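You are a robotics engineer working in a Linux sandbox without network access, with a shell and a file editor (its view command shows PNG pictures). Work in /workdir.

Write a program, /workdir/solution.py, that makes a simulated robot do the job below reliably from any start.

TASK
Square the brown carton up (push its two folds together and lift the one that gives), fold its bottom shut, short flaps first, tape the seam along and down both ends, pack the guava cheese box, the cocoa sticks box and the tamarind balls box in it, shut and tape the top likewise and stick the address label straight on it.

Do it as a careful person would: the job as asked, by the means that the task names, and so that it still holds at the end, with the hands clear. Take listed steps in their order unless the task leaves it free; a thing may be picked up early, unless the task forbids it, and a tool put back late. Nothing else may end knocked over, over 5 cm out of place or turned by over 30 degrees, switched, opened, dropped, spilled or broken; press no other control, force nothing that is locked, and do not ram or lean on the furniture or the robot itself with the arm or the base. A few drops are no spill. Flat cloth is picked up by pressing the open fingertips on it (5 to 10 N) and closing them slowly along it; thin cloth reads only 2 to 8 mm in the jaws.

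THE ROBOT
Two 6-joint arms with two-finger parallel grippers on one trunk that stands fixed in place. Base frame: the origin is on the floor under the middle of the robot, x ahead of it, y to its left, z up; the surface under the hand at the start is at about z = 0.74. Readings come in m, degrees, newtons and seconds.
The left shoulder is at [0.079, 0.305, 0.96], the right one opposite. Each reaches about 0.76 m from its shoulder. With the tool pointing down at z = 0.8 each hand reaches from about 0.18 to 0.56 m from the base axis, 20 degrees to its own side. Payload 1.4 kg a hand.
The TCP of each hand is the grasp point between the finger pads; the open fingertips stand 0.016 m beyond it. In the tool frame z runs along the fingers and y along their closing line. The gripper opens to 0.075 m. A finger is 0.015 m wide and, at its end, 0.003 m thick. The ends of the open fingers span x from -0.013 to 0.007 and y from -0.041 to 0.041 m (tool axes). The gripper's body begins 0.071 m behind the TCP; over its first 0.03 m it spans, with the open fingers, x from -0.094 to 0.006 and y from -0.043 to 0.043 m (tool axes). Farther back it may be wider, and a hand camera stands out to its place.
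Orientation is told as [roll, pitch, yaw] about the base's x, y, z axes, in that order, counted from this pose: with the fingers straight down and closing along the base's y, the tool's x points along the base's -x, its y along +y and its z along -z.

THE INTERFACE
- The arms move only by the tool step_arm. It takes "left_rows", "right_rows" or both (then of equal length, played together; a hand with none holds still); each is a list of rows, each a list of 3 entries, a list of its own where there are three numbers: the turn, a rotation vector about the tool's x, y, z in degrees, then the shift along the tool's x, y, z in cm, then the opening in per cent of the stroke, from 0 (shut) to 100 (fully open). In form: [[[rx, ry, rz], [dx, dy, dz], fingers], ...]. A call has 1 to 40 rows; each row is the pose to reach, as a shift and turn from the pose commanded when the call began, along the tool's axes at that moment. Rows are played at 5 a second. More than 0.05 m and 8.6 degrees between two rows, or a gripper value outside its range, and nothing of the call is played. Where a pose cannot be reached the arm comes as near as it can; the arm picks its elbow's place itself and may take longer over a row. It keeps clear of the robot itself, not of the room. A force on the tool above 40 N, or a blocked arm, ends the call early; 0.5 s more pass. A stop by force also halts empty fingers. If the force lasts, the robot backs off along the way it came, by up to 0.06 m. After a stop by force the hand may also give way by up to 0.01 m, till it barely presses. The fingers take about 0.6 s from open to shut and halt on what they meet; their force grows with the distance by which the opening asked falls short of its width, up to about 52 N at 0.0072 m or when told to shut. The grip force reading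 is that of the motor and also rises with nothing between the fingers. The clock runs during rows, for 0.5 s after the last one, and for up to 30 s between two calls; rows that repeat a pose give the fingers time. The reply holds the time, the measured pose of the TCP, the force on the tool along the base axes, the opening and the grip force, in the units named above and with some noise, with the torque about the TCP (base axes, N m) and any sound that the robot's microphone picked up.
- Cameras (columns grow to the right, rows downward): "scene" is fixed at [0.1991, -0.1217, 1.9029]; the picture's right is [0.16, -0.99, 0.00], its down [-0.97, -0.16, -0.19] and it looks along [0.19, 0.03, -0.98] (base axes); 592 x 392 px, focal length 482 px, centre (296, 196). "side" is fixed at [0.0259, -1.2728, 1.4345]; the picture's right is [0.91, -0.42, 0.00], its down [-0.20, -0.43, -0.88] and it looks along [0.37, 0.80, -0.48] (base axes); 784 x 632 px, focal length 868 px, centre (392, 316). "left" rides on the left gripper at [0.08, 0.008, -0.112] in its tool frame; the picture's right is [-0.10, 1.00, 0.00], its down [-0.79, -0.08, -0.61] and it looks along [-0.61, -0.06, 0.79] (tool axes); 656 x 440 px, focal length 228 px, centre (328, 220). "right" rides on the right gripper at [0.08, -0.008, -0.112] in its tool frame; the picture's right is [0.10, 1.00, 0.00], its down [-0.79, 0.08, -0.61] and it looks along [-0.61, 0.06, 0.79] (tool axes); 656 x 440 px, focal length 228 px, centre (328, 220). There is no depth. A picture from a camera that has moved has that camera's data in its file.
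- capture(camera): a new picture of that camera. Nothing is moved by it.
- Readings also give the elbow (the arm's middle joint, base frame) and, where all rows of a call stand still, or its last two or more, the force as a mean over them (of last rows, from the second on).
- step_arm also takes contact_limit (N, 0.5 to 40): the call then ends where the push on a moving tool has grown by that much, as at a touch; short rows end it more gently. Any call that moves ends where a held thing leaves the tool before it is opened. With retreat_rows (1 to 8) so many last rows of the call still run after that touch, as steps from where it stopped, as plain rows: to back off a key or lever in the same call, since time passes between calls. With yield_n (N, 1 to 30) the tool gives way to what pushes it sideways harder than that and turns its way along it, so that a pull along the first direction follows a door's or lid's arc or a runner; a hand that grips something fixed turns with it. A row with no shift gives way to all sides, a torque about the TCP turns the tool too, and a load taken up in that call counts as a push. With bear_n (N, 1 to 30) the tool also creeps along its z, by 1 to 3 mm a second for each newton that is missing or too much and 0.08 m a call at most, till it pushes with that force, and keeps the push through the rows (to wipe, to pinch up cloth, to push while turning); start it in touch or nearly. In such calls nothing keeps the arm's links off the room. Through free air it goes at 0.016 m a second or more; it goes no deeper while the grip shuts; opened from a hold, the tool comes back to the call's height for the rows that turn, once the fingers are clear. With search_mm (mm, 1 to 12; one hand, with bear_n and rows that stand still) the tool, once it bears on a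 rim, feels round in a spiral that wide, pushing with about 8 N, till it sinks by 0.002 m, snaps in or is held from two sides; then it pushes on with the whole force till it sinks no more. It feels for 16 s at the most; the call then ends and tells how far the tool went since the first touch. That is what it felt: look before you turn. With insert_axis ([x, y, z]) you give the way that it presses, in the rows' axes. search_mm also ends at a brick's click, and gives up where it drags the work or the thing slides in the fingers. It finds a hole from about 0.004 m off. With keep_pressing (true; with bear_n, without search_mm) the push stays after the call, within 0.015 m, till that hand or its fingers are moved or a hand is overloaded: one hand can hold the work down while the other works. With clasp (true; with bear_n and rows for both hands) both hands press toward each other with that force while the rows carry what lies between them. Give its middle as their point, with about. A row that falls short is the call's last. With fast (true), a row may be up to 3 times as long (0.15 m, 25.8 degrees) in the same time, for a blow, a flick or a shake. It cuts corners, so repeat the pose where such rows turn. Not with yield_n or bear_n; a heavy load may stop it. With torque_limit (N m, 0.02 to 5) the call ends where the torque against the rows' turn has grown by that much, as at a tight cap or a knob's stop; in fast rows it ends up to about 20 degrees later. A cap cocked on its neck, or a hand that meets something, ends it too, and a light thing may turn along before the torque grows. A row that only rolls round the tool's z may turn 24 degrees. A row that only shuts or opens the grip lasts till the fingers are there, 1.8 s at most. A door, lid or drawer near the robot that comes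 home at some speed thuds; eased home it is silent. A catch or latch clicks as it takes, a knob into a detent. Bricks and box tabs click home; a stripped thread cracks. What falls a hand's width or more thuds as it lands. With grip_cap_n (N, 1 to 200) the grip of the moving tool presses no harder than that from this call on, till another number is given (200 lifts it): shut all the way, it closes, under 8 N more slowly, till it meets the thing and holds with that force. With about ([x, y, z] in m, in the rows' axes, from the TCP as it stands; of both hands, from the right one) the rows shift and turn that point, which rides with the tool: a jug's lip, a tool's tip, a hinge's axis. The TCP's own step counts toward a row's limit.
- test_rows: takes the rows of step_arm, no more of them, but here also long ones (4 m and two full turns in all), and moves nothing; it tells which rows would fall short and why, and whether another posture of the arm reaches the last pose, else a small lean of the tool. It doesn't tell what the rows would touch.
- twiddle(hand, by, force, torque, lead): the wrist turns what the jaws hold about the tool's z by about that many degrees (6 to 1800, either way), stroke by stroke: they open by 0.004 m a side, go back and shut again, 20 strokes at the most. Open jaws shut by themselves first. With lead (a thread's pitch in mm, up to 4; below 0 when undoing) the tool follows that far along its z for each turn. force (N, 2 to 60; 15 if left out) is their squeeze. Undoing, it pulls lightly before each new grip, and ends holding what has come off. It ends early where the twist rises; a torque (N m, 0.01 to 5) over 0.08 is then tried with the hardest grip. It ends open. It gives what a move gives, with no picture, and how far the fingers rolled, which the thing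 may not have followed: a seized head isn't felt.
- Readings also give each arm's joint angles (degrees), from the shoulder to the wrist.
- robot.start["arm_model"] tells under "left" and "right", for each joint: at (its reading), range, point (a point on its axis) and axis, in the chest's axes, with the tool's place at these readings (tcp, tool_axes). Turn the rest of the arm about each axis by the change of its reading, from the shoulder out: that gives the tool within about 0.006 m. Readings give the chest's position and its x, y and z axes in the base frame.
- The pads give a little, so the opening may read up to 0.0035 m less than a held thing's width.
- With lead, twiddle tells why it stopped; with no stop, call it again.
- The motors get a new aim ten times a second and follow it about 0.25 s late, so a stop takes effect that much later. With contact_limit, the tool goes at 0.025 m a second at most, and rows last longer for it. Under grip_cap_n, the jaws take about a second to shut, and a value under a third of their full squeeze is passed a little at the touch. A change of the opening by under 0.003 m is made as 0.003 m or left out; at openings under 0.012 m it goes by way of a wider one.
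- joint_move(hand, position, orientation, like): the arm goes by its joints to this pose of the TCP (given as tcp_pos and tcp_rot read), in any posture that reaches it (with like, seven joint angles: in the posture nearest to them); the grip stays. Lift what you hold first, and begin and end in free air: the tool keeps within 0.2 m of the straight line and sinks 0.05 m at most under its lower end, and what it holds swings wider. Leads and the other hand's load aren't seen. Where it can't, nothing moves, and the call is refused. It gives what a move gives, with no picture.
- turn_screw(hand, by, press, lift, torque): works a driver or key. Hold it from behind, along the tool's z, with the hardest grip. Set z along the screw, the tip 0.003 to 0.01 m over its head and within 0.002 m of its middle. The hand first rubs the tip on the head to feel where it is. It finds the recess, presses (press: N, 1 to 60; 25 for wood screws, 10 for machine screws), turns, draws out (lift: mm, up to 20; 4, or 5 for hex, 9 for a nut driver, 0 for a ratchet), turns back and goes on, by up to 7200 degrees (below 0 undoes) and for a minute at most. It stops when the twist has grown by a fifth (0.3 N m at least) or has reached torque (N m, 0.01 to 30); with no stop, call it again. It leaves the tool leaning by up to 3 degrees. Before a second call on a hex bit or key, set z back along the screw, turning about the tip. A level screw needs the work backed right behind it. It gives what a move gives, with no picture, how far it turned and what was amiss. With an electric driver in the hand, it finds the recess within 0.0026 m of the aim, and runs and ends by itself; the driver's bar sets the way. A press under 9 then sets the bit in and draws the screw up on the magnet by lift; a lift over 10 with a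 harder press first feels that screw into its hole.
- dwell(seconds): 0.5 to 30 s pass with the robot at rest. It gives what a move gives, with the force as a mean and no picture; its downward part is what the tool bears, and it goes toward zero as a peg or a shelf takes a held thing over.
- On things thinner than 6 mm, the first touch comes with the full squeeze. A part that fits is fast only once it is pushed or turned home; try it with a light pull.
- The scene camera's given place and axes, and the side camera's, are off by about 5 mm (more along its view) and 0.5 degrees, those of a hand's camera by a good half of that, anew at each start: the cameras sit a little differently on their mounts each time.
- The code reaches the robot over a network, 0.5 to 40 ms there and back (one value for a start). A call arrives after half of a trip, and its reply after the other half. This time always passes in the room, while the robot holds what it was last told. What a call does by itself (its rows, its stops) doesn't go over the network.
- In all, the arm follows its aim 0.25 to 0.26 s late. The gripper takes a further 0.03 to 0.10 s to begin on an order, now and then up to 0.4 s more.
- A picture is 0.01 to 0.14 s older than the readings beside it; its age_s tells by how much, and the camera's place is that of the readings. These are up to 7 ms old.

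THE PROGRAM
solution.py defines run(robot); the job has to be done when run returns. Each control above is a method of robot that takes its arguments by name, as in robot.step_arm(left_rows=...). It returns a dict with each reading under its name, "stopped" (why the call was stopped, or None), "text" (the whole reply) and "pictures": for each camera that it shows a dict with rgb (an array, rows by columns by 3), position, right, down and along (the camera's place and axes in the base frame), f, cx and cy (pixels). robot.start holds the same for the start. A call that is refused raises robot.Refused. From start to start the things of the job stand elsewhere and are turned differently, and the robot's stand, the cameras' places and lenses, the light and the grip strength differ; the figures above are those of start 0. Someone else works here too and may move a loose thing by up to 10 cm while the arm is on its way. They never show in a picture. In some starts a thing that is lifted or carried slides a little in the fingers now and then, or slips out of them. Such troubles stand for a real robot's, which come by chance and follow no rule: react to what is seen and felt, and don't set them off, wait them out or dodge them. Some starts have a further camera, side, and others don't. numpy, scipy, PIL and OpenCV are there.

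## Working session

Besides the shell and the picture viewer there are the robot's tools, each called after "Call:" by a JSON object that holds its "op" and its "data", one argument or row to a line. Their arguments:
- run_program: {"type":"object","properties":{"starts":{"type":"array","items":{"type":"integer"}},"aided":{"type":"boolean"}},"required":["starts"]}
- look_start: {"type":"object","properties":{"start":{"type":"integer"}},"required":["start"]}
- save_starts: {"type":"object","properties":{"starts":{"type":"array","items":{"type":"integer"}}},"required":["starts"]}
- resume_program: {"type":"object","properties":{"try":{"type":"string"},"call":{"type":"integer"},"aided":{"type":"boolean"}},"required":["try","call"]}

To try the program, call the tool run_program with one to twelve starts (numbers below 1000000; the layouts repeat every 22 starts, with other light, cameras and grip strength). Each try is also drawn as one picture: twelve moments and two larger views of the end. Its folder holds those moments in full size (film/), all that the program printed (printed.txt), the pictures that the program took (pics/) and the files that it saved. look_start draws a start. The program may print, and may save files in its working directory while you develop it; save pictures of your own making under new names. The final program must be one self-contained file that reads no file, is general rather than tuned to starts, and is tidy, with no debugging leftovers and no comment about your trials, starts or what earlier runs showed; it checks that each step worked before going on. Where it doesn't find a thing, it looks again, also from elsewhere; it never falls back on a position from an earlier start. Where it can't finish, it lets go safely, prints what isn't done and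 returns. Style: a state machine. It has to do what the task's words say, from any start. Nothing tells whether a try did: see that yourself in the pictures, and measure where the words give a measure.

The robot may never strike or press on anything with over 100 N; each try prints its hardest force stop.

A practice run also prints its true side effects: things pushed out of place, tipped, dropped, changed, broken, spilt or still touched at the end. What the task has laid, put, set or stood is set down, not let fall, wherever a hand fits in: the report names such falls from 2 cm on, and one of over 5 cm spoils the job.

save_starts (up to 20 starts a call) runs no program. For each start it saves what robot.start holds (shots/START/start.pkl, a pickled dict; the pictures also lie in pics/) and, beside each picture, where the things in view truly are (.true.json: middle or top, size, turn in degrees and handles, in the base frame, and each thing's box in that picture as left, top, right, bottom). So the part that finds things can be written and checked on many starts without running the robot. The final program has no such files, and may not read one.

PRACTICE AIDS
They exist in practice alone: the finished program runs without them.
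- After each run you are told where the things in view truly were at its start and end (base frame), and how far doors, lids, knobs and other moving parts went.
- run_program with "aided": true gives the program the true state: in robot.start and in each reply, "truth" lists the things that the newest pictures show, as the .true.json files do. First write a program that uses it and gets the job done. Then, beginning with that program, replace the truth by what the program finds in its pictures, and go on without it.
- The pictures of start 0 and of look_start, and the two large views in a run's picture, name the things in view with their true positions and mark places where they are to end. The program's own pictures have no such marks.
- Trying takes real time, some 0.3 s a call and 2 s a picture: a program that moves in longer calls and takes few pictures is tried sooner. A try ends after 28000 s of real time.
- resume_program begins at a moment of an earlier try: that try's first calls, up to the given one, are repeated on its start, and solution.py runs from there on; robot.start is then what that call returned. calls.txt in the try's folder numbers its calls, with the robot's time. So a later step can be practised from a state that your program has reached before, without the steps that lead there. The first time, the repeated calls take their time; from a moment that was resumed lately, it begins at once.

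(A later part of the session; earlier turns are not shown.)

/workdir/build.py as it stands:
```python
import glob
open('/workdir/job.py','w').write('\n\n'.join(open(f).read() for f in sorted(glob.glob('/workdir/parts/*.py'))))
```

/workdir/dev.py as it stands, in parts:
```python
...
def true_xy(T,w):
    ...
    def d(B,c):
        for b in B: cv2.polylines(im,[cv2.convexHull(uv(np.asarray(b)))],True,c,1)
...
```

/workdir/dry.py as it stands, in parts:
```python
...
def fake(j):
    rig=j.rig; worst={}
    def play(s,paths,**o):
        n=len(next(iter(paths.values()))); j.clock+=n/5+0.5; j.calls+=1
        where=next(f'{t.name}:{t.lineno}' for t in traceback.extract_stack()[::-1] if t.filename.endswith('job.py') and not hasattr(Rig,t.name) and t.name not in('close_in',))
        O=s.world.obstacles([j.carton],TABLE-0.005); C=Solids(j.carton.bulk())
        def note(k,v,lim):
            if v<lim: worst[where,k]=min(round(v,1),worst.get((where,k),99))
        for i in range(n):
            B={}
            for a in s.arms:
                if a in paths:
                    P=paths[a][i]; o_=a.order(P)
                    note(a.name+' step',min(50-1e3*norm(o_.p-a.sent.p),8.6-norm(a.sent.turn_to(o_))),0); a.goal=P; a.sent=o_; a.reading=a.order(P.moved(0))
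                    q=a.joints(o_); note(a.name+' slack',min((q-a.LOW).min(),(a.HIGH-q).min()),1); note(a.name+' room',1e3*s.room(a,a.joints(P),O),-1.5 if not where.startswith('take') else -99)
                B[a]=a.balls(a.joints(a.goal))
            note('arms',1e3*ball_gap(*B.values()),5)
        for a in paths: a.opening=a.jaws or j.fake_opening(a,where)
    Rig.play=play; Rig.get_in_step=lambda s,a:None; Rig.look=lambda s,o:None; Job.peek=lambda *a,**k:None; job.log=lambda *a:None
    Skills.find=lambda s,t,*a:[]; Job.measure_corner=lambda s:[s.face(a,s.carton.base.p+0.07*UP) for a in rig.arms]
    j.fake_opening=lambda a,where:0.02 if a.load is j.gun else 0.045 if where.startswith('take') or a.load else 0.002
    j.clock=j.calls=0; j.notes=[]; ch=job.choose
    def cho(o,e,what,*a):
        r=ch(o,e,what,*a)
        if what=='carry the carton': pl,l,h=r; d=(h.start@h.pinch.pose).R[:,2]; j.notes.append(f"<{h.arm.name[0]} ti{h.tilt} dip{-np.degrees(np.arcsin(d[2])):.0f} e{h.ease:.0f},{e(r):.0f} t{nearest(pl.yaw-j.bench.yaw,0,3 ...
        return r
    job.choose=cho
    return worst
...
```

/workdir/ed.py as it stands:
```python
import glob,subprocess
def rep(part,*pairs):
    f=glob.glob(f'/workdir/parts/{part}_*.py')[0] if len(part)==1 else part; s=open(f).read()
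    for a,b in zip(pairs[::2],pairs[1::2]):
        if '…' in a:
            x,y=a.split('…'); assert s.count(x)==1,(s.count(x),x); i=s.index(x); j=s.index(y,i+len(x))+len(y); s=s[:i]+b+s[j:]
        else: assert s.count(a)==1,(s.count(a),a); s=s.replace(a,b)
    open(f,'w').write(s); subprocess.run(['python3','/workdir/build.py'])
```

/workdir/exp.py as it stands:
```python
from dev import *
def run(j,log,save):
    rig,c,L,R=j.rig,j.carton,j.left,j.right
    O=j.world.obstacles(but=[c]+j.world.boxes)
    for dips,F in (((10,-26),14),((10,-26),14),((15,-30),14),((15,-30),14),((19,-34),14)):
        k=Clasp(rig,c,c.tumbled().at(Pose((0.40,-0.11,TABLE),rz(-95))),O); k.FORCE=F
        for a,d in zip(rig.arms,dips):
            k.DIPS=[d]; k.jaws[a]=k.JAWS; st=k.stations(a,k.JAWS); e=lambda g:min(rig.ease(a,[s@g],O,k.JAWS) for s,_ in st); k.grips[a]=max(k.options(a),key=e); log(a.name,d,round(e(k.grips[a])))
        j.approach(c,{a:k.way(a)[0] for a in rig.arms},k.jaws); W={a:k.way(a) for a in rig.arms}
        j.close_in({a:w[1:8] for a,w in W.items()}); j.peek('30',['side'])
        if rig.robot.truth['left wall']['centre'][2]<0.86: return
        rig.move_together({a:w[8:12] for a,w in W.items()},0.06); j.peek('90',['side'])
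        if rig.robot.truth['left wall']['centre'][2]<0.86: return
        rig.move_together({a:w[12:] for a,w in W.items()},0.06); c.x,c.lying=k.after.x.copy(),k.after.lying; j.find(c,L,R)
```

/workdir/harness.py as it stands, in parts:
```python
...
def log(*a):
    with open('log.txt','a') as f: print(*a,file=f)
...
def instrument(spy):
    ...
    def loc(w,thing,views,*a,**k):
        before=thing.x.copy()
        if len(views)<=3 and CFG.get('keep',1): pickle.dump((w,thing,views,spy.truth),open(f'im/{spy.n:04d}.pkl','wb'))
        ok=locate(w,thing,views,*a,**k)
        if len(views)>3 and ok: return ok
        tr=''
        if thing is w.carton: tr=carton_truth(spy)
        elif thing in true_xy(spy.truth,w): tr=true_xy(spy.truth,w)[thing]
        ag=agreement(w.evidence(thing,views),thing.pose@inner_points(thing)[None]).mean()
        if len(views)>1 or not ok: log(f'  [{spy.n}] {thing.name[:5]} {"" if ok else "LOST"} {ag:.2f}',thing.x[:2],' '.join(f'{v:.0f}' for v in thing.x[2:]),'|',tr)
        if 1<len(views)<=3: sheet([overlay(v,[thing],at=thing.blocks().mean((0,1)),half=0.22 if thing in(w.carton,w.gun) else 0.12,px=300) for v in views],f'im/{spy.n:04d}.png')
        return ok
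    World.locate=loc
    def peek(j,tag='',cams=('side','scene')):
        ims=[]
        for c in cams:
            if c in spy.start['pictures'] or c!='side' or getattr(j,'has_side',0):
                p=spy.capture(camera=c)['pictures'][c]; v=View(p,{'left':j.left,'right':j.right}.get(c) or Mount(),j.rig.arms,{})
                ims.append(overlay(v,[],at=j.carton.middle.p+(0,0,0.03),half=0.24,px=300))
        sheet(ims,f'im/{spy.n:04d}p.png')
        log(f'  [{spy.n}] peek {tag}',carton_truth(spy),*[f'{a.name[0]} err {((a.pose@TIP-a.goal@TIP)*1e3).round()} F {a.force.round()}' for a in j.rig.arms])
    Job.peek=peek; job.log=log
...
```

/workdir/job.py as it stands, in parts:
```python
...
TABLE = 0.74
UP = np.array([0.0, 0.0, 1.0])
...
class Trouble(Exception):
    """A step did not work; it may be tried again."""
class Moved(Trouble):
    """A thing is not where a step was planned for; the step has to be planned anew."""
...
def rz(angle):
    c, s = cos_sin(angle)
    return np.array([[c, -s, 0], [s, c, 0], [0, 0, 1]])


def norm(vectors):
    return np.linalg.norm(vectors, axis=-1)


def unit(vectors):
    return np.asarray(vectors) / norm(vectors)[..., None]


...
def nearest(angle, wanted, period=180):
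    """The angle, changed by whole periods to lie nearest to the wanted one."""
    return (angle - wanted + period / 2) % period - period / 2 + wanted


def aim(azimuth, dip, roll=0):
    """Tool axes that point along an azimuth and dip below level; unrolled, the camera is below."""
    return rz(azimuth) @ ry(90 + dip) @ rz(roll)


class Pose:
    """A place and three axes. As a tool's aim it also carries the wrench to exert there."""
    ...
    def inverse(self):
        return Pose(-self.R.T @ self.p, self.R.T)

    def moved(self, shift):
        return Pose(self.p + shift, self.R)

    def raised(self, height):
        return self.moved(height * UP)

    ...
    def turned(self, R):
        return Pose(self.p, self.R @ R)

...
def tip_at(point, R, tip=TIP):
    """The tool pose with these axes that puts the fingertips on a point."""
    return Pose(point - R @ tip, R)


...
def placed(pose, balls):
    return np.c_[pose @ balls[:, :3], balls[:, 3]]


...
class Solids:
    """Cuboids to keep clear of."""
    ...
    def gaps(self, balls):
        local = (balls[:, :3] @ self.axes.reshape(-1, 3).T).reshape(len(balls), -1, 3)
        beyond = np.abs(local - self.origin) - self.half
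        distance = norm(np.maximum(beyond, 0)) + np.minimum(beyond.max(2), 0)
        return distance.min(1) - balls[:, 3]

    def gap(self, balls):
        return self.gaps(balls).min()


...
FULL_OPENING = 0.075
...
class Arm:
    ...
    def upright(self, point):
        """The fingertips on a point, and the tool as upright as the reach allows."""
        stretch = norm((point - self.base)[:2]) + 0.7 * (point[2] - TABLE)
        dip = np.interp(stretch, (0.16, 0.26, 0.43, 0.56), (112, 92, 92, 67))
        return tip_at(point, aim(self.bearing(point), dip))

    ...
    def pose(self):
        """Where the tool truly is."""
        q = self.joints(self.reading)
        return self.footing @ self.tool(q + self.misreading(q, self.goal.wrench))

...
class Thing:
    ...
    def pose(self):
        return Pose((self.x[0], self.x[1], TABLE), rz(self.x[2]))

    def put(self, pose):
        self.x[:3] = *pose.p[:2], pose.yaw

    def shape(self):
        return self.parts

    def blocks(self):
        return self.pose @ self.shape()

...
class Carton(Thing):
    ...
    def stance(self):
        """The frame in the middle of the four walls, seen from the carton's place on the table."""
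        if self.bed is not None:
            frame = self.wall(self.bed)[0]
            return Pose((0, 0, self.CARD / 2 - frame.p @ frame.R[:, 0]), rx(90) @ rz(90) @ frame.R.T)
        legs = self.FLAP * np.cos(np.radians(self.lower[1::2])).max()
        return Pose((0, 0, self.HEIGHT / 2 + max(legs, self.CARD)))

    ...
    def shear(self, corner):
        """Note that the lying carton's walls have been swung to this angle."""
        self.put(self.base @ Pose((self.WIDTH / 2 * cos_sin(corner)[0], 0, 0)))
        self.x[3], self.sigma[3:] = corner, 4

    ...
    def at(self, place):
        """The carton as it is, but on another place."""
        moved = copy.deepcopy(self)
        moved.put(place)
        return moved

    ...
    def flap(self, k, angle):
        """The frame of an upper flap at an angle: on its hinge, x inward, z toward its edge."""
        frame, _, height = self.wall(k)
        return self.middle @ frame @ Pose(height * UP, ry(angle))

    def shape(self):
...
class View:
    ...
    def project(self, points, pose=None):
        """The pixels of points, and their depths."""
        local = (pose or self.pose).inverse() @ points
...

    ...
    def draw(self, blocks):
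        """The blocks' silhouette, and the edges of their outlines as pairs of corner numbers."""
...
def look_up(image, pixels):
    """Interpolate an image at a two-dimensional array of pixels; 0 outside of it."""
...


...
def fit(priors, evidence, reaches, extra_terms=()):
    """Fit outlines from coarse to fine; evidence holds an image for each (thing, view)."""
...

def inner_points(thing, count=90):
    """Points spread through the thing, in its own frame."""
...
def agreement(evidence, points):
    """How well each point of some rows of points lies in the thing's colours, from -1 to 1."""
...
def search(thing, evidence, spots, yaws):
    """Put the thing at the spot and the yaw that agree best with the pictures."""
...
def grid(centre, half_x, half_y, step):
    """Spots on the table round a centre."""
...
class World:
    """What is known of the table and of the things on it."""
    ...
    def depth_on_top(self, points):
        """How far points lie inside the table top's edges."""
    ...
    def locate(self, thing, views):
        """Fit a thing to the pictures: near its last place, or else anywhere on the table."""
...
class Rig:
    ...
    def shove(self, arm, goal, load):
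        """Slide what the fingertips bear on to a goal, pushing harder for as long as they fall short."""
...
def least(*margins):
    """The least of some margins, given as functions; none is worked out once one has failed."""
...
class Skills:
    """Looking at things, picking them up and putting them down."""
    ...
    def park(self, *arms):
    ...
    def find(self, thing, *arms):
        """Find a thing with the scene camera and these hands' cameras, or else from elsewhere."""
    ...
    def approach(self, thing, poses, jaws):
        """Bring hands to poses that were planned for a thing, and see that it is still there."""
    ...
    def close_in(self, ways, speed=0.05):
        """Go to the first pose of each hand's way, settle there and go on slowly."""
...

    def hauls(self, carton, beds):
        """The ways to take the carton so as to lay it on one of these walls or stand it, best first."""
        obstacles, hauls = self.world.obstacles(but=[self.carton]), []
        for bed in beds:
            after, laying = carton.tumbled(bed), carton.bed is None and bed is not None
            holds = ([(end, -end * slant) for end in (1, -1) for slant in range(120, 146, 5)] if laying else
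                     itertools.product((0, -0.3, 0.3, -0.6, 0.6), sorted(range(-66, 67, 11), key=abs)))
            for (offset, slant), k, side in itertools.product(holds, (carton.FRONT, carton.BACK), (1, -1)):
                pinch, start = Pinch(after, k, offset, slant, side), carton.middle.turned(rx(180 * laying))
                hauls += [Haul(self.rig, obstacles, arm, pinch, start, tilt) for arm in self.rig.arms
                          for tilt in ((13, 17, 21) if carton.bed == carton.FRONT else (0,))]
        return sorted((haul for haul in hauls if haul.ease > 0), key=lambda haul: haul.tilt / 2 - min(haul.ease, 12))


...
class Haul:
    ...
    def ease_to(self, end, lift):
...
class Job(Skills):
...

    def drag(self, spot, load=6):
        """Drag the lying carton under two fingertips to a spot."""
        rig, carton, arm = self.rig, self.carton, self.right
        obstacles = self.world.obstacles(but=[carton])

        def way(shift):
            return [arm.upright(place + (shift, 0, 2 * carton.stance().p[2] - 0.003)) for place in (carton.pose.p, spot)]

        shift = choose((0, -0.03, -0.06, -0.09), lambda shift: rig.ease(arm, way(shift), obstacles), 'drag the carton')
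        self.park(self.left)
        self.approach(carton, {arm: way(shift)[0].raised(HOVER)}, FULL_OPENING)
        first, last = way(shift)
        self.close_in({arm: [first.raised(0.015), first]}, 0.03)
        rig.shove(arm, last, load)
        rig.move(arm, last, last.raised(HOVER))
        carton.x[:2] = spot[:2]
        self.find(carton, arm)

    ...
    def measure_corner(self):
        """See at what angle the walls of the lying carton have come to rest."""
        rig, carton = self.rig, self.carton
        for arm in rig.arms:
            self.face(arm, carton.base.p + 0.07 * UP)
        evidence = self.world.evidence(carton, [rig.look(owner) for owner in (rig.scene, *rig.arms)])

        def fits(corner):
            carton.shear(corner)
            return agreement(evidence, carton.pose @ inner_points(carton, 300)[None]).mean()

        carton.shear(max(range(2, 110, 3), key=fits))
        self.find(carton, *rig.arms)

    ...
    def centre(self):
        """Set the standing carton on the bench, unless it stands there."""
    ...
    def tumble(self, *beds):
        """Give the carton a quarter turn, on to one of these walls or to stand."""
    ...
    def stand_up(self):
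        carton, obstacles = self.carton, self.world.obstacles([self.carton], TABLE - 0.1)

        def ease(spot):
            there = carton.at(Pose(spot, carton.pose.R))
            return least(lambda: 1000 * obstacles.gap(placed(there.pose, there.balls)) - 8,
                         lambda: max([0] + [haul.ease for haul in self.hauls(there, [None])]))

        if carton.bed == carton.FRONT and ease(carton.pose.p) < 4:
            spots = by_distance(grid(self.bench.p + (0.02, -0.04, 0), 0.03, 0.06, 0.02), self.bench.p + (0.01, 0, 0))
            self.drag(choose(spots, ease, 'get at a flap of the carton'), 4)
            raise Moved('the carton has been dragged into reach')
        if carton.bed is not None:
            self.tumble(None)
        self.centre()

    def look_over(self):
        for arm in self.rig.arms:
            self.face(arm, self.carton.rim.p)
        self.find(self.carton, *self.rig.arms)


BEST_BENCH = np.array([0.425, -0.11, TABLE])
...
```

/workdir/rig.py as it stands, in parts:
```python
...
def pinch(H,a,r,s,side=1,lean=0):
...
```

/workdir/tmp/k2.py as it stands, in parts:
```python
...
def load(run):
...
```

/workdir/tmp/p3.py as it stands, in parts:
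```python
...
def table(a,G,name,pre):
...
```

```bash
cd /workdir && cat > tmp/e.py <<'E'
import sys; sys.path.insert(0,'/workdir')
from ed import rep
rep('f','def choose(options…    return best\n','''def best_of(options, ease, enough=8):
    """The first option with enough ease, or else the easiest that is possible at all; and its ease."""
    best, most = None, 0
    for option in options:
        margin = ease(option)
        if margin > most:
            best, most = option, margin
        if margin >= enough:
            break
    return best, most


def choose(options, ease, what, enough=8):
    best, margin = best_of(options, ease, enough)
    if not margin:
        raise Trouble(f'there is no way to {what}')
    return best
''')
rep('g','''    def hauls(self, carton, beds):
        """The ways to take the carton so as to lay it on one of these walls or stand it, best first."""''',
'''    def plan_haul(self, carton, beds, places):
        """A way to carry the carton to one of these places and on to one of these beds; and its ease."""''',
'''        return sorted((haul for…12))
''','''        hauls = sorted((haul for haul in hauls if haul.ease > 0), key=lambda haul: haul.tilt / 2 - min(haul.ease, 12))

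        def ease(plan):
            place, lift, haul = plan
            return min(haul.ease, haul.ease_to(place @ haul.pinch.carton.stance(), lift))

        return best_of(itertools.product(places, (0.025, 0.06), hauls[:80]), ease, 5)
''')
rep('h','''        hauls = self.hauls(carton, beds)[:60]…hauls[:1]]))
''','''        plan = self.plan_haul(carton, beds, places)[0]
        if not plan:
            raise Trouble('there is no way to carry the carton')
        place, lift, haul = plan
''','max([0] + [haul.ease for haul in self.hauls(there, [None])])','self.plan_haul(there, [None], [self.bench])[1]',"'get at a flap of the carton'), 4)","'get at a flap of the carton', 5), 4)",'ease(carton.pose.p) < 4','ease(carton.pose.p) <= 0')
rep('./dry.py','ch=job.choose','ch=Skills.plan_haul','''def cho(o,e,what,*a):
        r=ch(o,e,what,*a)
        if what=='carry the carton': pl,l,h=r;''','''def cho(*a):
        r=ch(*a)
        if r[0] and len(a[-1])>1: pl,l,h=r[0];''','{e(r):.0f}','{r[1]:.0f}','job.choose=cho','Skills.plan_haul=cho')
E
python3 tmp/e.py && python3 dry.py runs/075_start0/st/172.pkl
```

```text
72
0.42,-0.13,-94
0.40,-0.10,-94
43s
<l ti17 dip-1 e11,11 t0 b0 l2>
  stand it on its top: cpu 3 sim 43
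  look: cpu 0 sim 0
```

Call:
{"op": "resume_program", "data": {
  "try": "075_start0",
  "call": 172,
  "aided": true
}}

```text
start 0: the program ran to its end; ended at 335 s after 49 calls; force stops 0; side effects: none; picture: runs/079_start0/film.png
truly, at the start (base frame, m): brown carton middle [0.417, -0.239, 0.742], turned -63.0 degrees; guava cheese box middle [0.467, -0.025, 0.756], turned -93.0 degrees; brown carton inside top [0.377, -0.259, 0.813], turned -63.0 degrees; cocoa sticks box middle [0.634, -0.162, 0.758], turned -8.0 degrees; tamarind balls box middle [0.324, -0.055, 0.759], turned 12.0 degrees; address label middle [0.603, 0.012, 0.815], turned -104.0 degrees; brown carton left bottom flap middle [0.327, -0.245, 0.748], turned to 0.0 degrees (shut 90.0, open 0.0); brown carton front bottom flap middle [0.34, -0.278, 0.742], turned to 0.0 degrees (shut 90.0, open 0.0); brown carton left wall middle [0.401, -0.207, 0.748], turned to 2.0 degrees (shut 90.0, open 0.0); brown carton back bottom flap middle [0.405, -0.403, 0.751], turned to 0.0 degrees (shut 90.0, open 0.0); brown carton right bottom flap middle [0.424, -0.432, 0.744], turned to -0.0 degrees (shut 90.0, open 0.0); brown carton back wall middle [0.481, -0.363, 0.751], turned to 178.0 degrees (shut 90.0, open 0.0); brown carton left top flap middle [0.474, -0.17, 0.748], turned to 0.0 degrees (shut 90.0, open 0.0); brown carton front top flap middle [0.493, -0.199, 0.742], turned to 0.0 degrees (shut 90.0, open 0.0); brown carton back top flap middle [0.558, -0.323, 0.751], turned to 0.0 degrees (shut 90.0, open 0.0); brown carton right top flap middle [0.571, -0.356, 0.744], turned to -0.0 degrees (shut 90.0, open 0.0)
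truly, at the end (base frame, m): brown carton middle [0.439, -0.079, 0.742], turned -98.0 degrees; guava cheese box middle [0.513, 0.13, 0.756], turned -90.0 degrees; cocoa sticks box middle [0.634, -0.162, 0.758], turned -8.0 degrees; tamarind balls box middle [0.333, 0.127, 0.759], turned -91.0 degrees; address label middle [0.603, 0.012, 0.817], turned -104.0 degrees; brown carton back wall middle [0.43, -0.145, 0.869], turned to 118.4 degrees (shut 90.0, open 0.0); brown carton back bottom flap middle [0.344, -0.133, 0.869], turned to 0.1 degrees (shut 90.0, open 0.0); brown carton back top flap middle [0.515, -0.157, 0.869], turned to 0.0 degrees (shut 90.0, open 0.0); brown carton right wall middle [0.419, -0.218, 0.804], turned to 61.6 degrees (shut 90.0, open 0.0); brown carton right bottom flap middle [0.338, -0.206, 0.804], turned to -0.0 degrees (shut 90.0, open 0.0); brown carton right top flap middle [0.501, -0.229, 0.804], turned to 0.0 degrees (shut 90.0, open 0.0); brown carton left wall middle [0.449, -0.007, 0.806], turned to 61.6 degrees (shut 90.0, open 0.0); brown carton left bottom flap middle [0.368, 0.005, 0.806], turned to 0.0 degrees (shut 90.0, open 0.0); brown carton left top flap middle [0.531, -0.018, 0.806], turned to 0.1 degrees (shut 90.0, open 0.0); brown carton front bottom flap middle [0.353, -0.067, 0.743], turned to 1.3 degrees (shut 90.0, open 0.0); brown carton front top flap middle [0.524, -0.091, 0.742], turned to 0.1 degrees (shut 90.0, open 0.0)
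truly, parts that move: brown carton left bottom flap turns from 90 (shut) to 0 (open) degrees: 0 at the start, 0 to 0 on the way, 0 at the end; brown carton front bottom flap turns from 90 (shut) to 0 (open) degrees: 0 at the start, 0 to 1.3 on the way, 1.3 at the end; brown carton left wall turns from 90 (shut) to 0 (open) degrees: 2 at the start, 2 to 89.5 on the way, 61.6 at the end; brown carton back bottom flap turns from 90 (shut) to 0 (open) degrees: 0 at the start, 0 to 0.1 on the way, 0.1 at the end; brown carton right bottom flap turns from 90 (shut) to 0 (open) degrees: -0 at the start, -0 to -0 on the way, -0 at the end; brown carton back wall turns from 90 (shut) to 0 (open) degrees: 178 at the start, 90.5 to 178 on the way, 118.4 at the end; brown carton left top flap turns from 90 (shut) to 0 (open) degrees: 0 at the start, 0 to 0.1 on the way, 0.1 at the end; brown carton front top flap turns from 90 (shut) to 0 (open) degrees: 0 at the start, 0 to 0.1 on the way, 0.1 at the end
```

```bash
cd /workdir && ./G; ./M 079_0:p
```

```text
== runs/079_start0
[172] t=263 stand it on its top
  [176] brown  0.75 [ 0.393 -0.116] -92 98 -1 -1 -2 -1 -1 -6 0 -1 | mid [ 0.396 -0.107  0.814] yaw -93.0 wall 89.5 botLFRB 0 0 -0 0 top 0 0 0 0
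  [186] brown  0.76 [ 0.433 -0.11 ] -98 101 1 -1 -2 -1 1 -6 0 5 | mid [ 0.435 -0.103  0.809] yaw -98.0 wall 69.4 botLFRB 0 1 -0 0 top 0 0 0 0
   again: the carton has been dragged into reach
[186] t=282 stand it on its top
  [189] brown  0.73 [ 0.446 -0.136] -81 106 -1 -1 -2 -1 2 -6 0 5 | mid [ 0.435 -0.103  0.809] yaw -98.0 wall 69.4 botLFRB 0 1 -0 0 top 0 0 0 0
   again: the brown carton has moved
[189] t=284 stand it on its top
  [192] brown  0.77 [ 0.429 -0.14 ] -93 103 -5 -1 -2 -2 2 -6 -3 6 | mid [ 0.435 -0.103  0.809] yaw -98.0 wall 69.4 botLFRB 0 1 -0 0 top 0 0 0 0
   again: the brown carton has moved
[192] t=290 stand it on its top
  [197] brown  0.97 [ 0.428 -0.115] -96 106 -3 3 3 -1 7 -6 -3 0 | mid [ 0.435 -0.103  0.809] yaw -98.0 wall 69.4 botLFRB 0 1 -0 0 top 0 0 0 0
   again: the brown carton has moved
[197] t=304 stand it on its top
  [202] brown  0.70 [ 0.431 -0.116] -97 106 -0 2 3 1 5 -6 -2 4 | mid [ 0.435 -0.103  0.809] yaw -98.0 wall 69.4 botLFRB 0 1 -0 0 top 0 0 0 0
  [210] brown  0.83 [ 0.431 -0.118] -98 107 0 3 3 1 3 -6 -4 7 | mid [ 0.435 -0.11   0.806] yaw -98.0 wall 63.5 botLFRB 0 1 -0 0 top 0 0 0 0
   again: the carton has been dragged into reach
[210] t=325 stand it on its top
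  [213] brown  0.70 [ 0.431 -0.12 ] -98 108 0 2 3 3 1 -6 -5 6 | mid [ 0.435 -0.11   0.806] yaw -98.0 wall 63.5 botLFRB 0 1 -0 0 top 0 0 0 0
  [221] brown  0.74 [ 0.43  -0.122] -98 110 -0 2 3 4 -0 -6 -5 6 | mid [ 0.434 -0.112  0.805] yaw -98.0 wall 61.6 botLFRB 0 1 -0 0 top 0 0 0 0
   again: the carton has been dragged into reach
[221] t=335 endTraceback (most recent call last):
  File "/workdir/./M", line 15, in <module>
    out=Image.new('RGB',(max(x+im.width for im,x,_ in P),y+h))
                         ~~~^^^^^^^^^^^^^^^^^^^^^^^^^^^^
ValueError: max() iterable argument is empty
```

View /workdir/tmp/a.png

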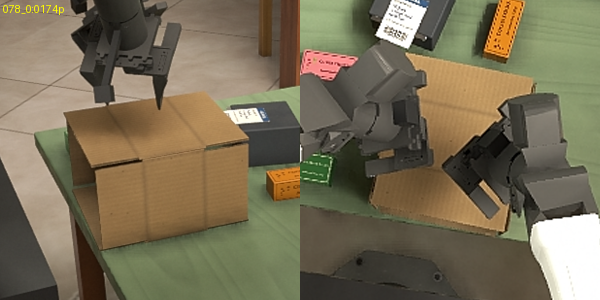

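```bash
cd /workdir && ./M 079_0:176,189; cat parts/d_vision.py
```

```text
# ------------------------------------------------------------------------------ vision

# Tints as log(red / green) and log(blue / green), counted from the table's own.
TINTS = {'table': [(0, 0), (-0.02, -0.1)],
         'card': [(0.36, -0.12), (0.31, -0.04), (0.42, -0.28)],
         'orange': [(0.55, -0.55), (0.62, -1.0), (0.7, -1.6)],
         'pink': [(0.45, 0.25), (0.68, 0.29), (0.95, 0.36)],
         'red': [(0.95, 0.12), (1.4, 0.05)],
         'green': [(-0.17, -0.06), (-0.3, -0.22), (-0.55, -0.4)],
         'grey': [(0.12, 0.24), (0.19, 0.17)],
         'blue': [(-0.15, 0.5)]}
COLOURS = list(TINTS) + ['white']
FINGERTIPS = np.array([(0.005, -0.0394, 0.016), (0.005, 0.0394, 0.016)])


class Mount:
    """The calibration of a fixed camera: its shift and its turn."""

    def __init__(self):
        self.x = np.zeros(6)
        self.sigma = np.array([0.005, 0.005, 0.01, 0.5, 0.5, 0.5])


class View:
    """One picture, sorted into colours, with the camera's pose and the arms' bulk at that time."""

    def __init__(self, picture, owner, arms, table_tints):
        self.rgb, self.owner = np.asarray(picture['rgb']), owner
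        self.size = self.rgb.shape[:2]
        self.focal, self.centre = picture['f'], np.array([picture['cx'], picture['cy']]) - 0.5
        axes = np.column_stack([picture['right'], picture['down'], picture['along']])
        self.told = Pose(picture['position'], Rotation.from_matrix(axes).as_matrix())
        self.postures = {arm: (arm.joints(arm.footing.inverse() @ arm.pose) - arm.x[:6], arm.opening)
                         for arm in arms}
        if owner in arms:
            self.told = owner.reading.inverse() @ self.told
        self.colour = self.sort_colours(table_tints.setdefault(owner, []))
        self.robot = None
        self.mask_robot()

    @property
    def mount(self):
        return self.told @ Pose(self.owner.x[-6:-3], rotation(self.owner.x[-3:]))

    @property
    def pose(self):
        if self.owner not in self.postures:
            return self.mount
        arm = self.owner
        return arm.footing @ arm.tool(self.postures[arm][0] + arm.x[:6]) @ self.mount

    def project(self, points, pose=None):
        """The pixels of points, and their depths."""
        local = (pose or self.pose).inverse() @ points
        depth = local[..., 2]
        return self.centre + self.focal * local[..., :2] / np.maximum(depth, 0.01)[..., None], depth

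    def on_table(self, pixels):
        """Where the rays of pixels meet the table's plane."""
        pose = self.pose
        rays = np.c_[(pixels - self.centre) / self.focal, np.ones(len(pixels))] @ pose.R.T
        return pose.p + rays * (TABLE - pose.p[2]) / np.minimum(rays[:, 2:], -1e-3)

    def sort_colours(self, known_tints):
        logs = np.log(cv2.GaussianBlur(self.rgb.astype(np.float32), (0, 0), 0.7) + 4)
        tint = logs[..., [0, 2, 1]] - logs[..., 1:2] * (1, 1, 0)
        rows, columns = np.mgrid[:self.size[0]:4, :self.size[1]:4].reshape(2, -1)
        sample, spots = tint[rows, columns], self.on_table(np.c_[columns, rows])
        green = ((np.abs(spots[:, :2] - (0.45, -0.2)) < (0.14, 0.45)).all(1)
                 & (sample[:, 0] < 0.01) & (sample[:, :2].sum(1) < -0.18))
        if green.sum() > 150:
            known_tints.append(np.median(sample[green], 0))
        if not known_tints:
            return np.full(self.size, COLOURS.index('blue'))
        tint -= np.median(known_tints, 0)
        kinds = [(k, shade) for k, shades in enumerate(TINTS.values()) for shade in shades]
        distances = [(tint[..., 0] - u) ** 2 + 0.6 * (tint[..., 1] - v) ** 2 for _, (u, v) in kinds]
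        colour = np.array([k for k, _ in kinds])[np.argmin(distances, 0)]
        colour[(colour == COLOURS.index('grey')) & (tint[..., 2] > 0.05)] = COLOURS.index('white')
        return colour.astype(np.uint8)

    def shows(self, colour):
        return (self.colour == COLOURS.index(colour)).astype(np.uint8)

    def mask_robot(self):
        self.robot = np.zeros(self.size, np.uint8)
        for arm, (q, opening) in self.postures.items():
            balls = arm.balls(q + arm.x[:6], opening)
            for pixel, depth, radius in zip(*self.project(balls[:, :3]), balls[:, 3]):
                if depth > radius + 0.03:
                    slant = math.hypot(self.focal, norm(pixel - self.centre))
                    cv2.circle(self.robot, pixel.round().astype(int).tolist(),
                               int(slant * (radius + 0.004) / depth) + 2, 1, -1)

    def draw(self, blocks):
        """The blocks' silhouette, and the edges of their outlines as pairs of corner numbers."""
        mask, edges = np.zeros(self.size, np.uint8), []
        for k, (pixels, depths) in enumerate(zip(*self.project(blocks))):
            if depths.min() > 0.02:
                hull = cv2.convexHull(pixels.astype(np.float32), returnPoints=False).ravel()
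                cv2.fillConvexPoly(mask, (pixels[hull] * 16).round().astype(np.int32), 1, shift=4)
                edges += zip(8 * k + hull, 8 * k + np.roll(hull, -1))
        return mask, np.array(edges, int).reshape(-1, 2)

    def evidence(self, thing, others):
        """Per pixel: 1 in the thing's colours, -1 in others, 0 where something may hide it."""
        weights = np.array([thing.colours.get(name, -1) for name in COLOURS], np.float32)
        hidden = self.robot.copy()
        for other in others:
            hidden |= cv2.dilate(self.draw(other.bulk())[0], np.ones((3, 3)))
        return weights[self.colour] * (1 - hidden)

    def outline_term(self, thing, evidence, reach):
        """Match the thing's outline to colour steps within reach; gives the misfit's function."""
        mask, edges = self.draw(thing.blocks())
        corners = self.project(thing.blocks().reshape(-1, 3))[0]
        counts = np.minimum(norm(corners[edges[:, 1]] - corners[edges[:, 0]]) / 3, 25).astype(int)
        if counts.sum() < 5:
            return None
        first, last = np.repeat(edges, counts, 0).T
        share = np.concatenate([(np.arange(n) + 0.5) / n for n in counts])[:, None]

        def samples():
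            points = thing.blocks().reshape(-1, 3)
            return self.project(points[first] * (1 - share) + points[last] * share)[0]

        pixels = samples()
        outward = unit(corners[last] - corners[first])[:, ::-1] * (1, -1)
        steps = np.arange(-reach - 3, reach + 3) + 0.5
        profile = look_up(evidence, pixels[:, None] + steps[:, None] * outward[:, None])
        windows = np.lib.stride_tricks.sliding_window_view(profile, 6, axis=1)
        contrast = windows @ np.repeat([1 / 6, -1 / 6], 3)
        offsets = np.arange(-reach, reach + 1)
        best = (contrast - 0.15 * np.abs(offsets) / reach).argmax(1)
        each = np.arange(len(best))
        found = pixels + outward * (offsets[best] + windows[each, best].sum(1) / 2)[:, None]
        good = (contrast[each, best] > 0.65) & (look_up(mask, (pixels + 2 * outward)[None])[0] == 0)
        if good.sum() < 4:
            return None
        return lambda: ((samples() - found) * outward).sum(1)[good]


def look_up(image, pixels):
    """Interpolate an image at a two-dimensional array of pixels; 0 outside of it."""
    return cv2.remap(image, pixels.astype(np.float32), None, cv2.INTER_LINEAR)


def improve(priors, terms, tolerance):
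    """One robust Gauss-Newton step on the x of all that priors names.

    Each term is a function that gives misfits in pixels, with what it depends on.
    """
    slots = [(item, k) for item in priors for k in np.flatnonzero(item.sigma)]
    normal = np.eye(len(slots))
    slope = np.array([(item.x[k] - priors[item][k]) / item.sigma[k] for item, k in slots])
    for function, depends in terms:
        misfit = function()
        jacobian = np.zeros((len(misfit), len(slots)))
        for column, (item, k) in enumerate(slots):
            if item in depends:
                item.x[k] += 1e-3 * item.sigma[k]
                jacobian[:, column] = (function() - misfit) / 1e-3
                item.x[k] -= 1e-3 * item.sigma[k]
        weighted = jacobian.T / (tolerance + misfit ** 2 / tolerance) ** 2
        normal += weighted @ jacobian
        slope += weighted @ misfit
    for (item, k), step in zip(slots, np.linalg.solve(normal, slope)):
        item.x[k] -= step * item.sigma[k]


def fit(priors, evidence, reaches, extra_terms=()):
    """Fit outlines from coarse to fine; evidence holds an image for each (thing, view)."""
    for reach in reaches:
        terms = [(view.outline_term(thing, image, reach), (thing, view.owner))
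                 for (thing, view), image in evidence.items()]
        improve(priors, [term for term in terms if term[0]] + list(extra_terms), reach / 2.5)


def inner_points(thing, count=90):
    """Points spread through the thing, in its own frame."""
    random, parts = np.random.default_rng(0), thing.shape()
    edges = parts[:, [4, 2, 1]] - parts[:, :1]
    volumes = norm(edges).prod(1)
    chosen = random.choice(len(parts), count, p=volumes / volumes.sum())
    return parts[chosen, 0] + np.einsum('ni,nij->nj', random.random((count, 3)), edges[chosen])


def agreement(evidence, points):
    """How well each point of some rows of points lies in the thing's colours, from -1 to 1."""
    total, seen = 0, 0
    for (_, view), image in evidence.items():
        pixels, depths = view.project(points)
        values = look_up(image, pixels) * (depths > 0.03)
        total, seen = total + values, seen + np.abs(values)
    return total / np.maximum(seen, 1)


def is_there(thing, evidence):
    """Whether the pictures speak for the thing's place, and little against it."""
    votes = agreement(evidence, thing.pose @ inner_points(thing)[None])
    return (votes > 0.2).mean() > max(0.25, 3 * (votes < -0.2).mean())


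def search(thing, evidence, spots, yaws):
    """Put the thing at the spot and the yaw that agree best with the pictures."""
    points = inner_points(thing)
    scores = np.array([agreement(evidence, spots[:, None] + points @ rz(yaw).T).mean(1) for yaw in yaws])
    k, spot = np.unravel_index(scores.argmax(), scores.shape)
    thing.put(Pose(spots[spot], rz(yaws[k])))


def grid(centre, half_x, half_y, step):
    """Spots on the table round a centre."""
    x, y = np.mgrid[-half_x:half_x + 1e-6:step, -half_y:half_y + 1e-6:step].reshape(2, -1)
    return np.c_[x + centre[0], y + centre[1], np.full(len(x), TABLE)]


def fingertip_term(views):
    """Ties a hand's camera to the open fingers, whose tips stand still in all of its pictures."""
    view = views[0]
    shade = np.median([other.rgb[..., 1] for other in views], 0).astype(np.float32)
    patch = np.dstack(np.meshgrid(np.arange(-20, 20, 0.25), np.arange(-16, 32, 0.25)))
    tips = []
    for expected in view.project(FINGERTIPS, view.told)[0]:
        values = look_up(shade, expected + patch)
        dark, light = np.percentile(values, 4), np.median(values[:80])
        if dark > 0.75 * light:
            raise Trouble(f'the {view.owner.name} camera does not show the fingers')
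        finger = (expected + patch)[largest_patch(values < (dark + light) / 2)]
        top = finger[:, 1].min()
        tips.append((finger[finger[:, 1] < top + 2, 0].mean(), top))
    return lambda: np.tile((view.project(FINGERTIPS, view.mount)[0] - tips).ravel(), 10), (view.owner,)
```

View /workdir/tmp/a.png

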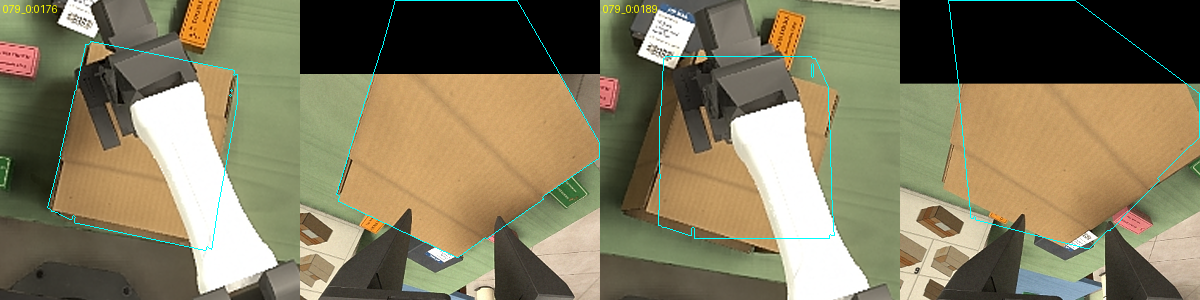

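```bash
cd /workdir && cat > tmp/e.py <<'E'
import sys; sys.path.insert(0,'/workdir')
from ed import rep
rep('b','''        stretch = norm((point - self.base)[:2]) + 0.7 * (point[2] - TABLE)
        dip = np.interp(stretch, (''','''        dip = np.interp(norm((point - self.base)[:2]), (''','on a point, and','on a point of the table, and')
rep('h','def drag(self, spot, load=6):','def drag(self, spot):','Drag the lying carton under','Drag the flat carton under',
'place + (shift, 0, 2 * carton.stance().p[2] - 0.003))','place + (shift, 0, 0.009))','rig.shove(arm, last, load)','rig.shove(arm, last, 6)',
'''    def stand_up(self):…        self.centre()
''','''    def push_into_reach(self):
        """Push the lying carton away along an arc, till a hand has room to take its upper flap."""
        rig, carton, arm = self.rig, self.carton, self.right
        obstacles = self.world.obstacles([carton], TABLE - 0.1)

        def places(length, radius):
            pivot = Pose((radius, 0, 0))
            return [carton.pose @ pivot.turned(rz(-math.degrees(arc / radius))) @ pivot.inverse()
                    for arc in np.linspace(0, length, 5)]

        def way(length, radius):
            fingers = tip_at((-0.1 ** 2 / radius, -0.135, 0.132), aim(90, 88))
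            return [carton.pose @ fingers.moved((0, -0.02, 0))] + [place @ fingers for place in places(length, radius)]

        def ease(arc):
            return least(lambda: min(1000 * obstacles.gap(placed(place, carton.balls)) for place in places(*arc)[2:]) - 5,
                         lambda: rig.ease(arm, way(*arc), obstacles),
                         lambda: self.plan_haul(carton.at(places(*arc)[-2]), [None], [self.bench])[1])

        arc = choose(itertools.product((0.02, 0.035, 0.05, 0.07, 0.1), (0.2, 0.13, 0.4, 2)), ease, 'get at the carton', 5)
        self.park(self.left)
        self.approach(carton, {arm: way(*arc)[0].raised(0.035)}, FULL_OPENING)
        poses = way(*arc)
        self.close_in({arm: poses + [poses[-2].raised(0.03)]})
        carton.put(places(*arc)[-1])
        self.look_over()

    def stand_up(self):
        carton = self.carton
        if carton.bed == carton.FRONT and self.plan_haul(carton, [None], [self.bench])[1] < 2:
            self.push_into_reach()
            raise Moved('the carton has been pushed into reach')
        if carton.bed is not None:
            self.tumble(None)
        self.centre()
''','''        self.find(self.carton, *self.rig.arms)

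''','''        self.world.fit_shape(self.find(self.carton, *self.rig.arms))

''','''        carton.shear(max(range(2, 110, 3), key=fits))
        self.find(carton, *rig.arms)''','''        carton.shear(max(range(2, 110, 3), key=fits))
        self.world.fit_shape(self.find(carton, *rig.arms))''')
rep('c','self.x[3], self.sigma[3:] = corner, 4','self.x[3] = corner')
rep('d','''    def outline_term(self, thing, evidence, reach):…        steps = np.arange(-reach''','''    def outline(self, thing):
        """Pixels round a thing's silhouette, as a function that follows the thing, and their normals."""
        mask, edges = self.draw(thing.blocks())
        corners = self.project(thing.blocks().reshape(-1, 3))[0]
        counts = np.minimum(norm(corners[edges[:, 1]] - corners[edges[:, 0]]) / 3, 25).astype(int)
        first, last = np.repeat(edges, counts, 0).T
        share = np.concatenate([[]] + [(np.arange(n) + 0.5) / n for n in counts])[:, None]
        outward = unit(corners[last] - corners[first])[:, ::-1] * (1, -1)

        def samples():
            points = thing.blocks().reshape(-1, 3)
            return self.project(points[first] * (1 - share) + points[last] * share)[0]

        outer = look_up(mask, samples() + 2 * outward) == 0
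        return lambda: samples()[outer], outward[outer]

    def outline_term(self, thing, evidence, reach):
        """Match the thing's outline to colour steps within reach; gives the misfit's function."""
        samples, outward = self.outline(thing)
        pixels = samples()
        steps = np.arange(-reach''','''        good = (contrast[each, best] > 0.65) & (look_up(mask, (pixels + 2 * outward)[None])[0] == 0)
''','''        good = contrast[each, best] > 0.65
''','''    """Interpolate an image at a two-dimensional…LINEAR)
''','''    """Interpolate an image at a row or at rows of pixels; 0 outside of it."""
    if not pixels.size:
        return np.zeros(pixels.shape[:-1])
    rows = pixels.astype(np.float32).reshape(-1, *pixels.shape[-2:])
    return cv2.remap(image, rows, None, cv2.INTER_LINEAR).reshape(pixels.shape[:-1])
''','''def is_there(''','''def outline_match(evidence, slack=3):
    """The share of the outline in view that has the thing's colours inside and others outside."""
    matches, seen = 0, 10
    for (thing, view), image in evidence.items():
        samples, outward = view.outline(thing)
        inside, outside = (look_up(image, samples() + step * outward) for step in (-slack, slack))
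        matches += ((inside > 0.4) & (outside < -0.4)).sum()
        seen += (np.abs(inside * outside) > 0.16).sum()
    return matches / seen


def is_there(''')
rep('e','''        """Fit a thing to the pictures: near…        return False
''','''        """Fit a thing to the pictures: at its last place, near it, or else anywhere on the table."""
        evidence, before = self.evidence(thing, views), thing.x.copy()
        spots = grid((0.48, -0.2), 0.32, 0.6, 0.01)
        spots = spots[self.depth_on_top(spots) > 0.02]
        spots = spots[Solids([self.leaflet]).gaps(np.c_[spots + 0.02 * UP, 0 * spots[:, 0]]) > 0.01]
        searches = [(grid(before, 0, 0, 1), before[2:3]),
                    (grid(before, 0.04, 0.04, 0.005), before[2] + np.arange(-16, 17, 4)),
                    (spots, np.arange(0, thing.period, 7.5))]
        best, to_beat = before, 0
        for spots, yaws in searches if thing.on_table else searches[2:]:
            if to_beat < 0.85:
                search(thing, evidence, spots, yaws)
                fit({thing: thing.x.copy()}, evidence, (12, 8, 6, 4, 3, 3, 2, 2))
                if is_there(thing, evidence) and outline_match(evidence) >= to_beat:
                    best, to_beat = thing.x.copy(), outline_match(evidence) + 0.08
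        thing.x = best
        thing.x[2] = nearest(best[2], before[2], thing.period)
        thing.on_table |= to_beat > 0
        return to_beat > 0

    def fit_shape(self, views):
        """Fit the angles of the carton's walls and flaps, too; this takes views from several sides."""
        carton = self.carton
        carton.sigma[3:] = 3
        fit({carton: carton.x.copy()}, self.evidence(carton, views), (8, 6, 4, 3, 3, 2, 2))
        carton.sigma[3:] = 0
''')
rep('./harness.py','ag=agreement(w.evidence(thing,views),thing.pose@inner_points(thing)[None]).mean()','ag=outline_match(w.evidence(thing,views))',
"thing.x[:2],' '.join(f'{v:.0f}' for v in thing.x[2:]),'|',tr)","thing.x[:2],f'{thing.x[2]:.1f}','|',tr)",
'    World.locate=loc\n','''    World.locate=loc; fs=World.fit_shape
    def fit_shape(w,views):
        r=fs(w,views); log(f'      shape {outline_match(w.evidence(w.carton,views)):.2f}',w.carton.x[:2],' '.join(f'{v:.0f}' for v in w.carton.x[2:])); return r
    World.fit_shape=fit_shape
''')
E
python3 tmp/e.py && python3 - <<'E'
import sys; sys.path.insert(0,'/workdir')
from dev import *
f='runs/075_start0/st/172.pkl'; d=pickle.load(open(f,'rb')); d[0].carton.sigma[3:]=0; pickle.dump(d,open(f,'wb'))
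for f in ['runs/079_start0/im/0176.pkl']+sorted(glob.glob('runs/075_start0/im/*.pkl'))[:14]:
    w,t,V,T=pickle.load(open(f,'rb')); w.carton.bed=1; w.carton.sigma[3:]=0; t0=time.time(); ok=w.locate(t,V); print(f[-8:],t.name[:5],len(V),ok,round(outline_match(w.evidence(t,V)),2),t.x[:3],true_xy(T,w).get(t),round(time.time()-t0,1))
E
python3 dry.py runs/075_start0/st/172.pkl
```

```text
0176.pkl brown 2 True 0.94 [  0.393  -0.106 -92.3  ] [  0.392  -0.177 -93.   ] 0.1
0005.pkl tamar 1 True 0.67 [ 0.329 -0.054 13.362] [ 0.324 -0.055 12.   ] 0.4
0052.pkl tamar 2 True 0.75 [ 0.322 -0.051 12.639] [ 0.324 -0.055 12.   ] 0.8
0065.pkl tamar 2 True 0.7 [  0.331   0.129 -89.689] [  0.333   0.127 -91.   ] 0.8
0069.pkl guava 2 True 0.85 [ 0.465 -0.025 87.609] [  0.467  -0.025 -93.   ] 0.0
0082.pkl guava 2 True 0.83 [ 0.511  0.132 90.492] [  0.513   0.13  -90.   ] 0.0
0087.pkl brown 2 True 0.96 [  0.448  -0.3   -62.582] [  0.449  -0.301 -63.   ] 0.1
0094.pkl brown 2 True 0.94 [  0.389  -0.173 -42.538] [  0.449  -0.301 -63.   ] 0.1
0098.pkl brown 2 True 0.97 [  0.389  -0.174 -42.519] [  0.449  -0.301 -63.   ] 0.1
0104.pkl brown 2 True 0.91 [  0.375  -0.119 -84.348] [  0.449  -0.301 -63.   ] 0.1
0108.pkl brown 2 True 0.96 [  0.377  -0.121 -83.867] [  0.449  -0.301 -63.   ] 0.1
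0115.pkl brown 2 True 0.95 [  0.39   -0.169 -91.991] [  0.449  -0.301 -63.   ] 0.1
0122.pkl brown 3 True 0.93 [  0.389  -0.167 -92.197] [  0.392  -0.17  -92.   ] 0.1
0145.pkl brown 3 True 0.74 [  0.393  -0.109 -92.617] [  0.392  -0.177 -93.   ] 1.3
0152.pkl brown 3 True 0.91 [  0.393  -0.111 -92.384] [  0.392  -0.177 -93.   ] 0.1
72
0.42,-0.13,-94
0.40,-0.10,-94
48s
<l ti21 dip-1 e7,7 t0 b0 l2>
  stand it on its top: cpu 2 sim 48
  look: cpu 0 sim 0
```

Call:
{"op": "resume_program", "data": {
  "try": "075_start0",
  "call": 172,
  "aided": true
}}

```text
start 0: the program ran to its end; ended at 324 s after 43 calls; force stops 0; side effects: none; picture: runs/080_start0/film.png
truly, at the start (base frame, m): brown carton middle [0.417, -0.239, 0.742], turned -63.0 degrees; guava cheese box middle [0.467, -0.025, 0.756], turned -93.0 degrees; brown carton inside top [0.377, -0.259, 0.813], turned -63.0 degrees; cocoa sticks box middle [0.634, -0.162, 0.758], turned -8.0 degrees; tamarind balls box middle [0.324, -0.055, 0.759], turned 12.0 degrees; address label middle [0.603, 0.012, 0.815], turned -104.0 degrees; brown carton left bottom flap middle [0.327, -0.245, 0.748], turned to 0.0 degrees (shut 90.0, open 0.0); brown carton front bottom flap middle [0.34, -0.278, 0.742], turned to 0.0 degrees (shut 90.0, open 0.0); brown carton left wall middle [0.401, -0.207, 0.748], turned to 2.0 degrees (shut 90.0, open 0.0); brown carton back bottom flap middle [0.405, -0.403, 0.751], turned to 0.0 degrees (shut 90.0, open 0.0); brown carton right bottom flap middle [0.424, -0.432, 0.744], turned to -0.0 degrees (shut 90.0, open 0.0); brown carton back wall middle [0.481, -0.363, 0.751], turned to 178.0 degrees (shut 90.0, open 0.0); brown carton left top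 flap middle [0.474, -0.17, 0.748], turned to 0.0 degrees (shut 90.0, open 0.0); brown carton front top flap middle [0.493, -0.199, 0.742], turned to 0.0 degrees (shut 90.0, open 0.0); brown carton back top flap middle [0.558, -0.323, 0.751], turned to 0.0 degrees (shut 90.0, open 0.0); brown carton right top flap middle [0.571, -0.356, 0.744], turned to -0.0 degrees (shut 90.0, open 0.0)
truly, at the end (base frame, m): brown carton middle [0.348, -0.135, 0.861], turned -94.0 degrees; brown carton inside top [0.42, -0.14, 0.906], turned -94.0 degrees; cocoa sticks box middle [0.634, -0.162, 0.758], turned -8.0 degrees; tamarind balls box middle [0.333, 0.127, 0.759], turned -91.0 degrees; address label middle [0.603, 0.012, 0.815], turned -104.0 degrees; brown carton left bottom flap middle [0.427, -0.035, 0.944], turned to 0.0 degrees (shut 90.0, open 0.0); brown carton right bottom flap middle [0.413, -0.249, 0.944], turned to -0.0 degrees (shut 90.0, open 0.0); brown carton front bottom flap middle [0.348, -0.135, 0.948], turned to 0.0 degrees (shut 90.0, open 0.0); brown carton left wall middle [0.427, -0.035, 0.861], turned to 88.2 degrees (shut 90.0, open 0.0); brown carton back bottom flap middle [0.49, -0.149, 0.948], turned to 1.2 degrees (shut 90.0, open 0.0); brown carton right wall middle [0.413, -0.249, 0.861], turned to 88.2 degrees (shut 90.0, open 0.0); brown carton back wall middle [0.491, -0.149, 0.861], turned to 91.8 degrees (shut 90.0, open 0.0); brown carton left top flap middle [0.427, -0.035, 0.779], turned to 0.1 degrees (shut 90.0, open 0.0); brown carton front top flap middle [0.349, -0.135, 0.775], turned to 1.1 degrees (shut 90.0, open 0.0); brown carton right top flap middle [0.413, -0.249, 0.779], turned to 0.0 degrees (shut 90.0, open 0.0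); brown carton back top flap middle [0.491, -0.149, 0.775], turned to 0.0 degrees (shut 90.0, open 0.0)
truly, parts that move: brown carton left bottom flap turns from 90 (shut) to 0 (open) degrees: 0 at the start, 0 to 0 on the way, 0 at the end; brown carton front bottom flap turns from 90 (shut) to 0 (open) degrees: 0 at the start, 0 to 0 on the way, 0 at the end; brown carton left wall turns from 90 (shut) to 0 (open) degrees: 2 at the start, 2 to 92.5 on the way, 88.2 at the end; brown carton back bottom flap turns from 90 (shut) to 0 (open) degrees: 0 at the start, -1.6 to 3.1 on the way, 1.2 at the end; brown carton right bottom flap turns from 90 (shut) to 0 (open) degrees: -0 at the start, -0 to -0 on the way, -0 at the end; brown carton back wall turns from 90 (shut) to 0 (open) degrees: 178 at the start, 87.5 to 178 on the way, 91.8 at the end; brown carton left top flap turns from 90 (shut) to 0 (open) degrees: 0 at the start, 0 to 0.1 on the way, 0.1 at the end; brown carton front top flap turns from 90 (shut) to 0 (open) degrees: 0 at the start, 0 to 1.1 on the way, 1.1 at the end
```

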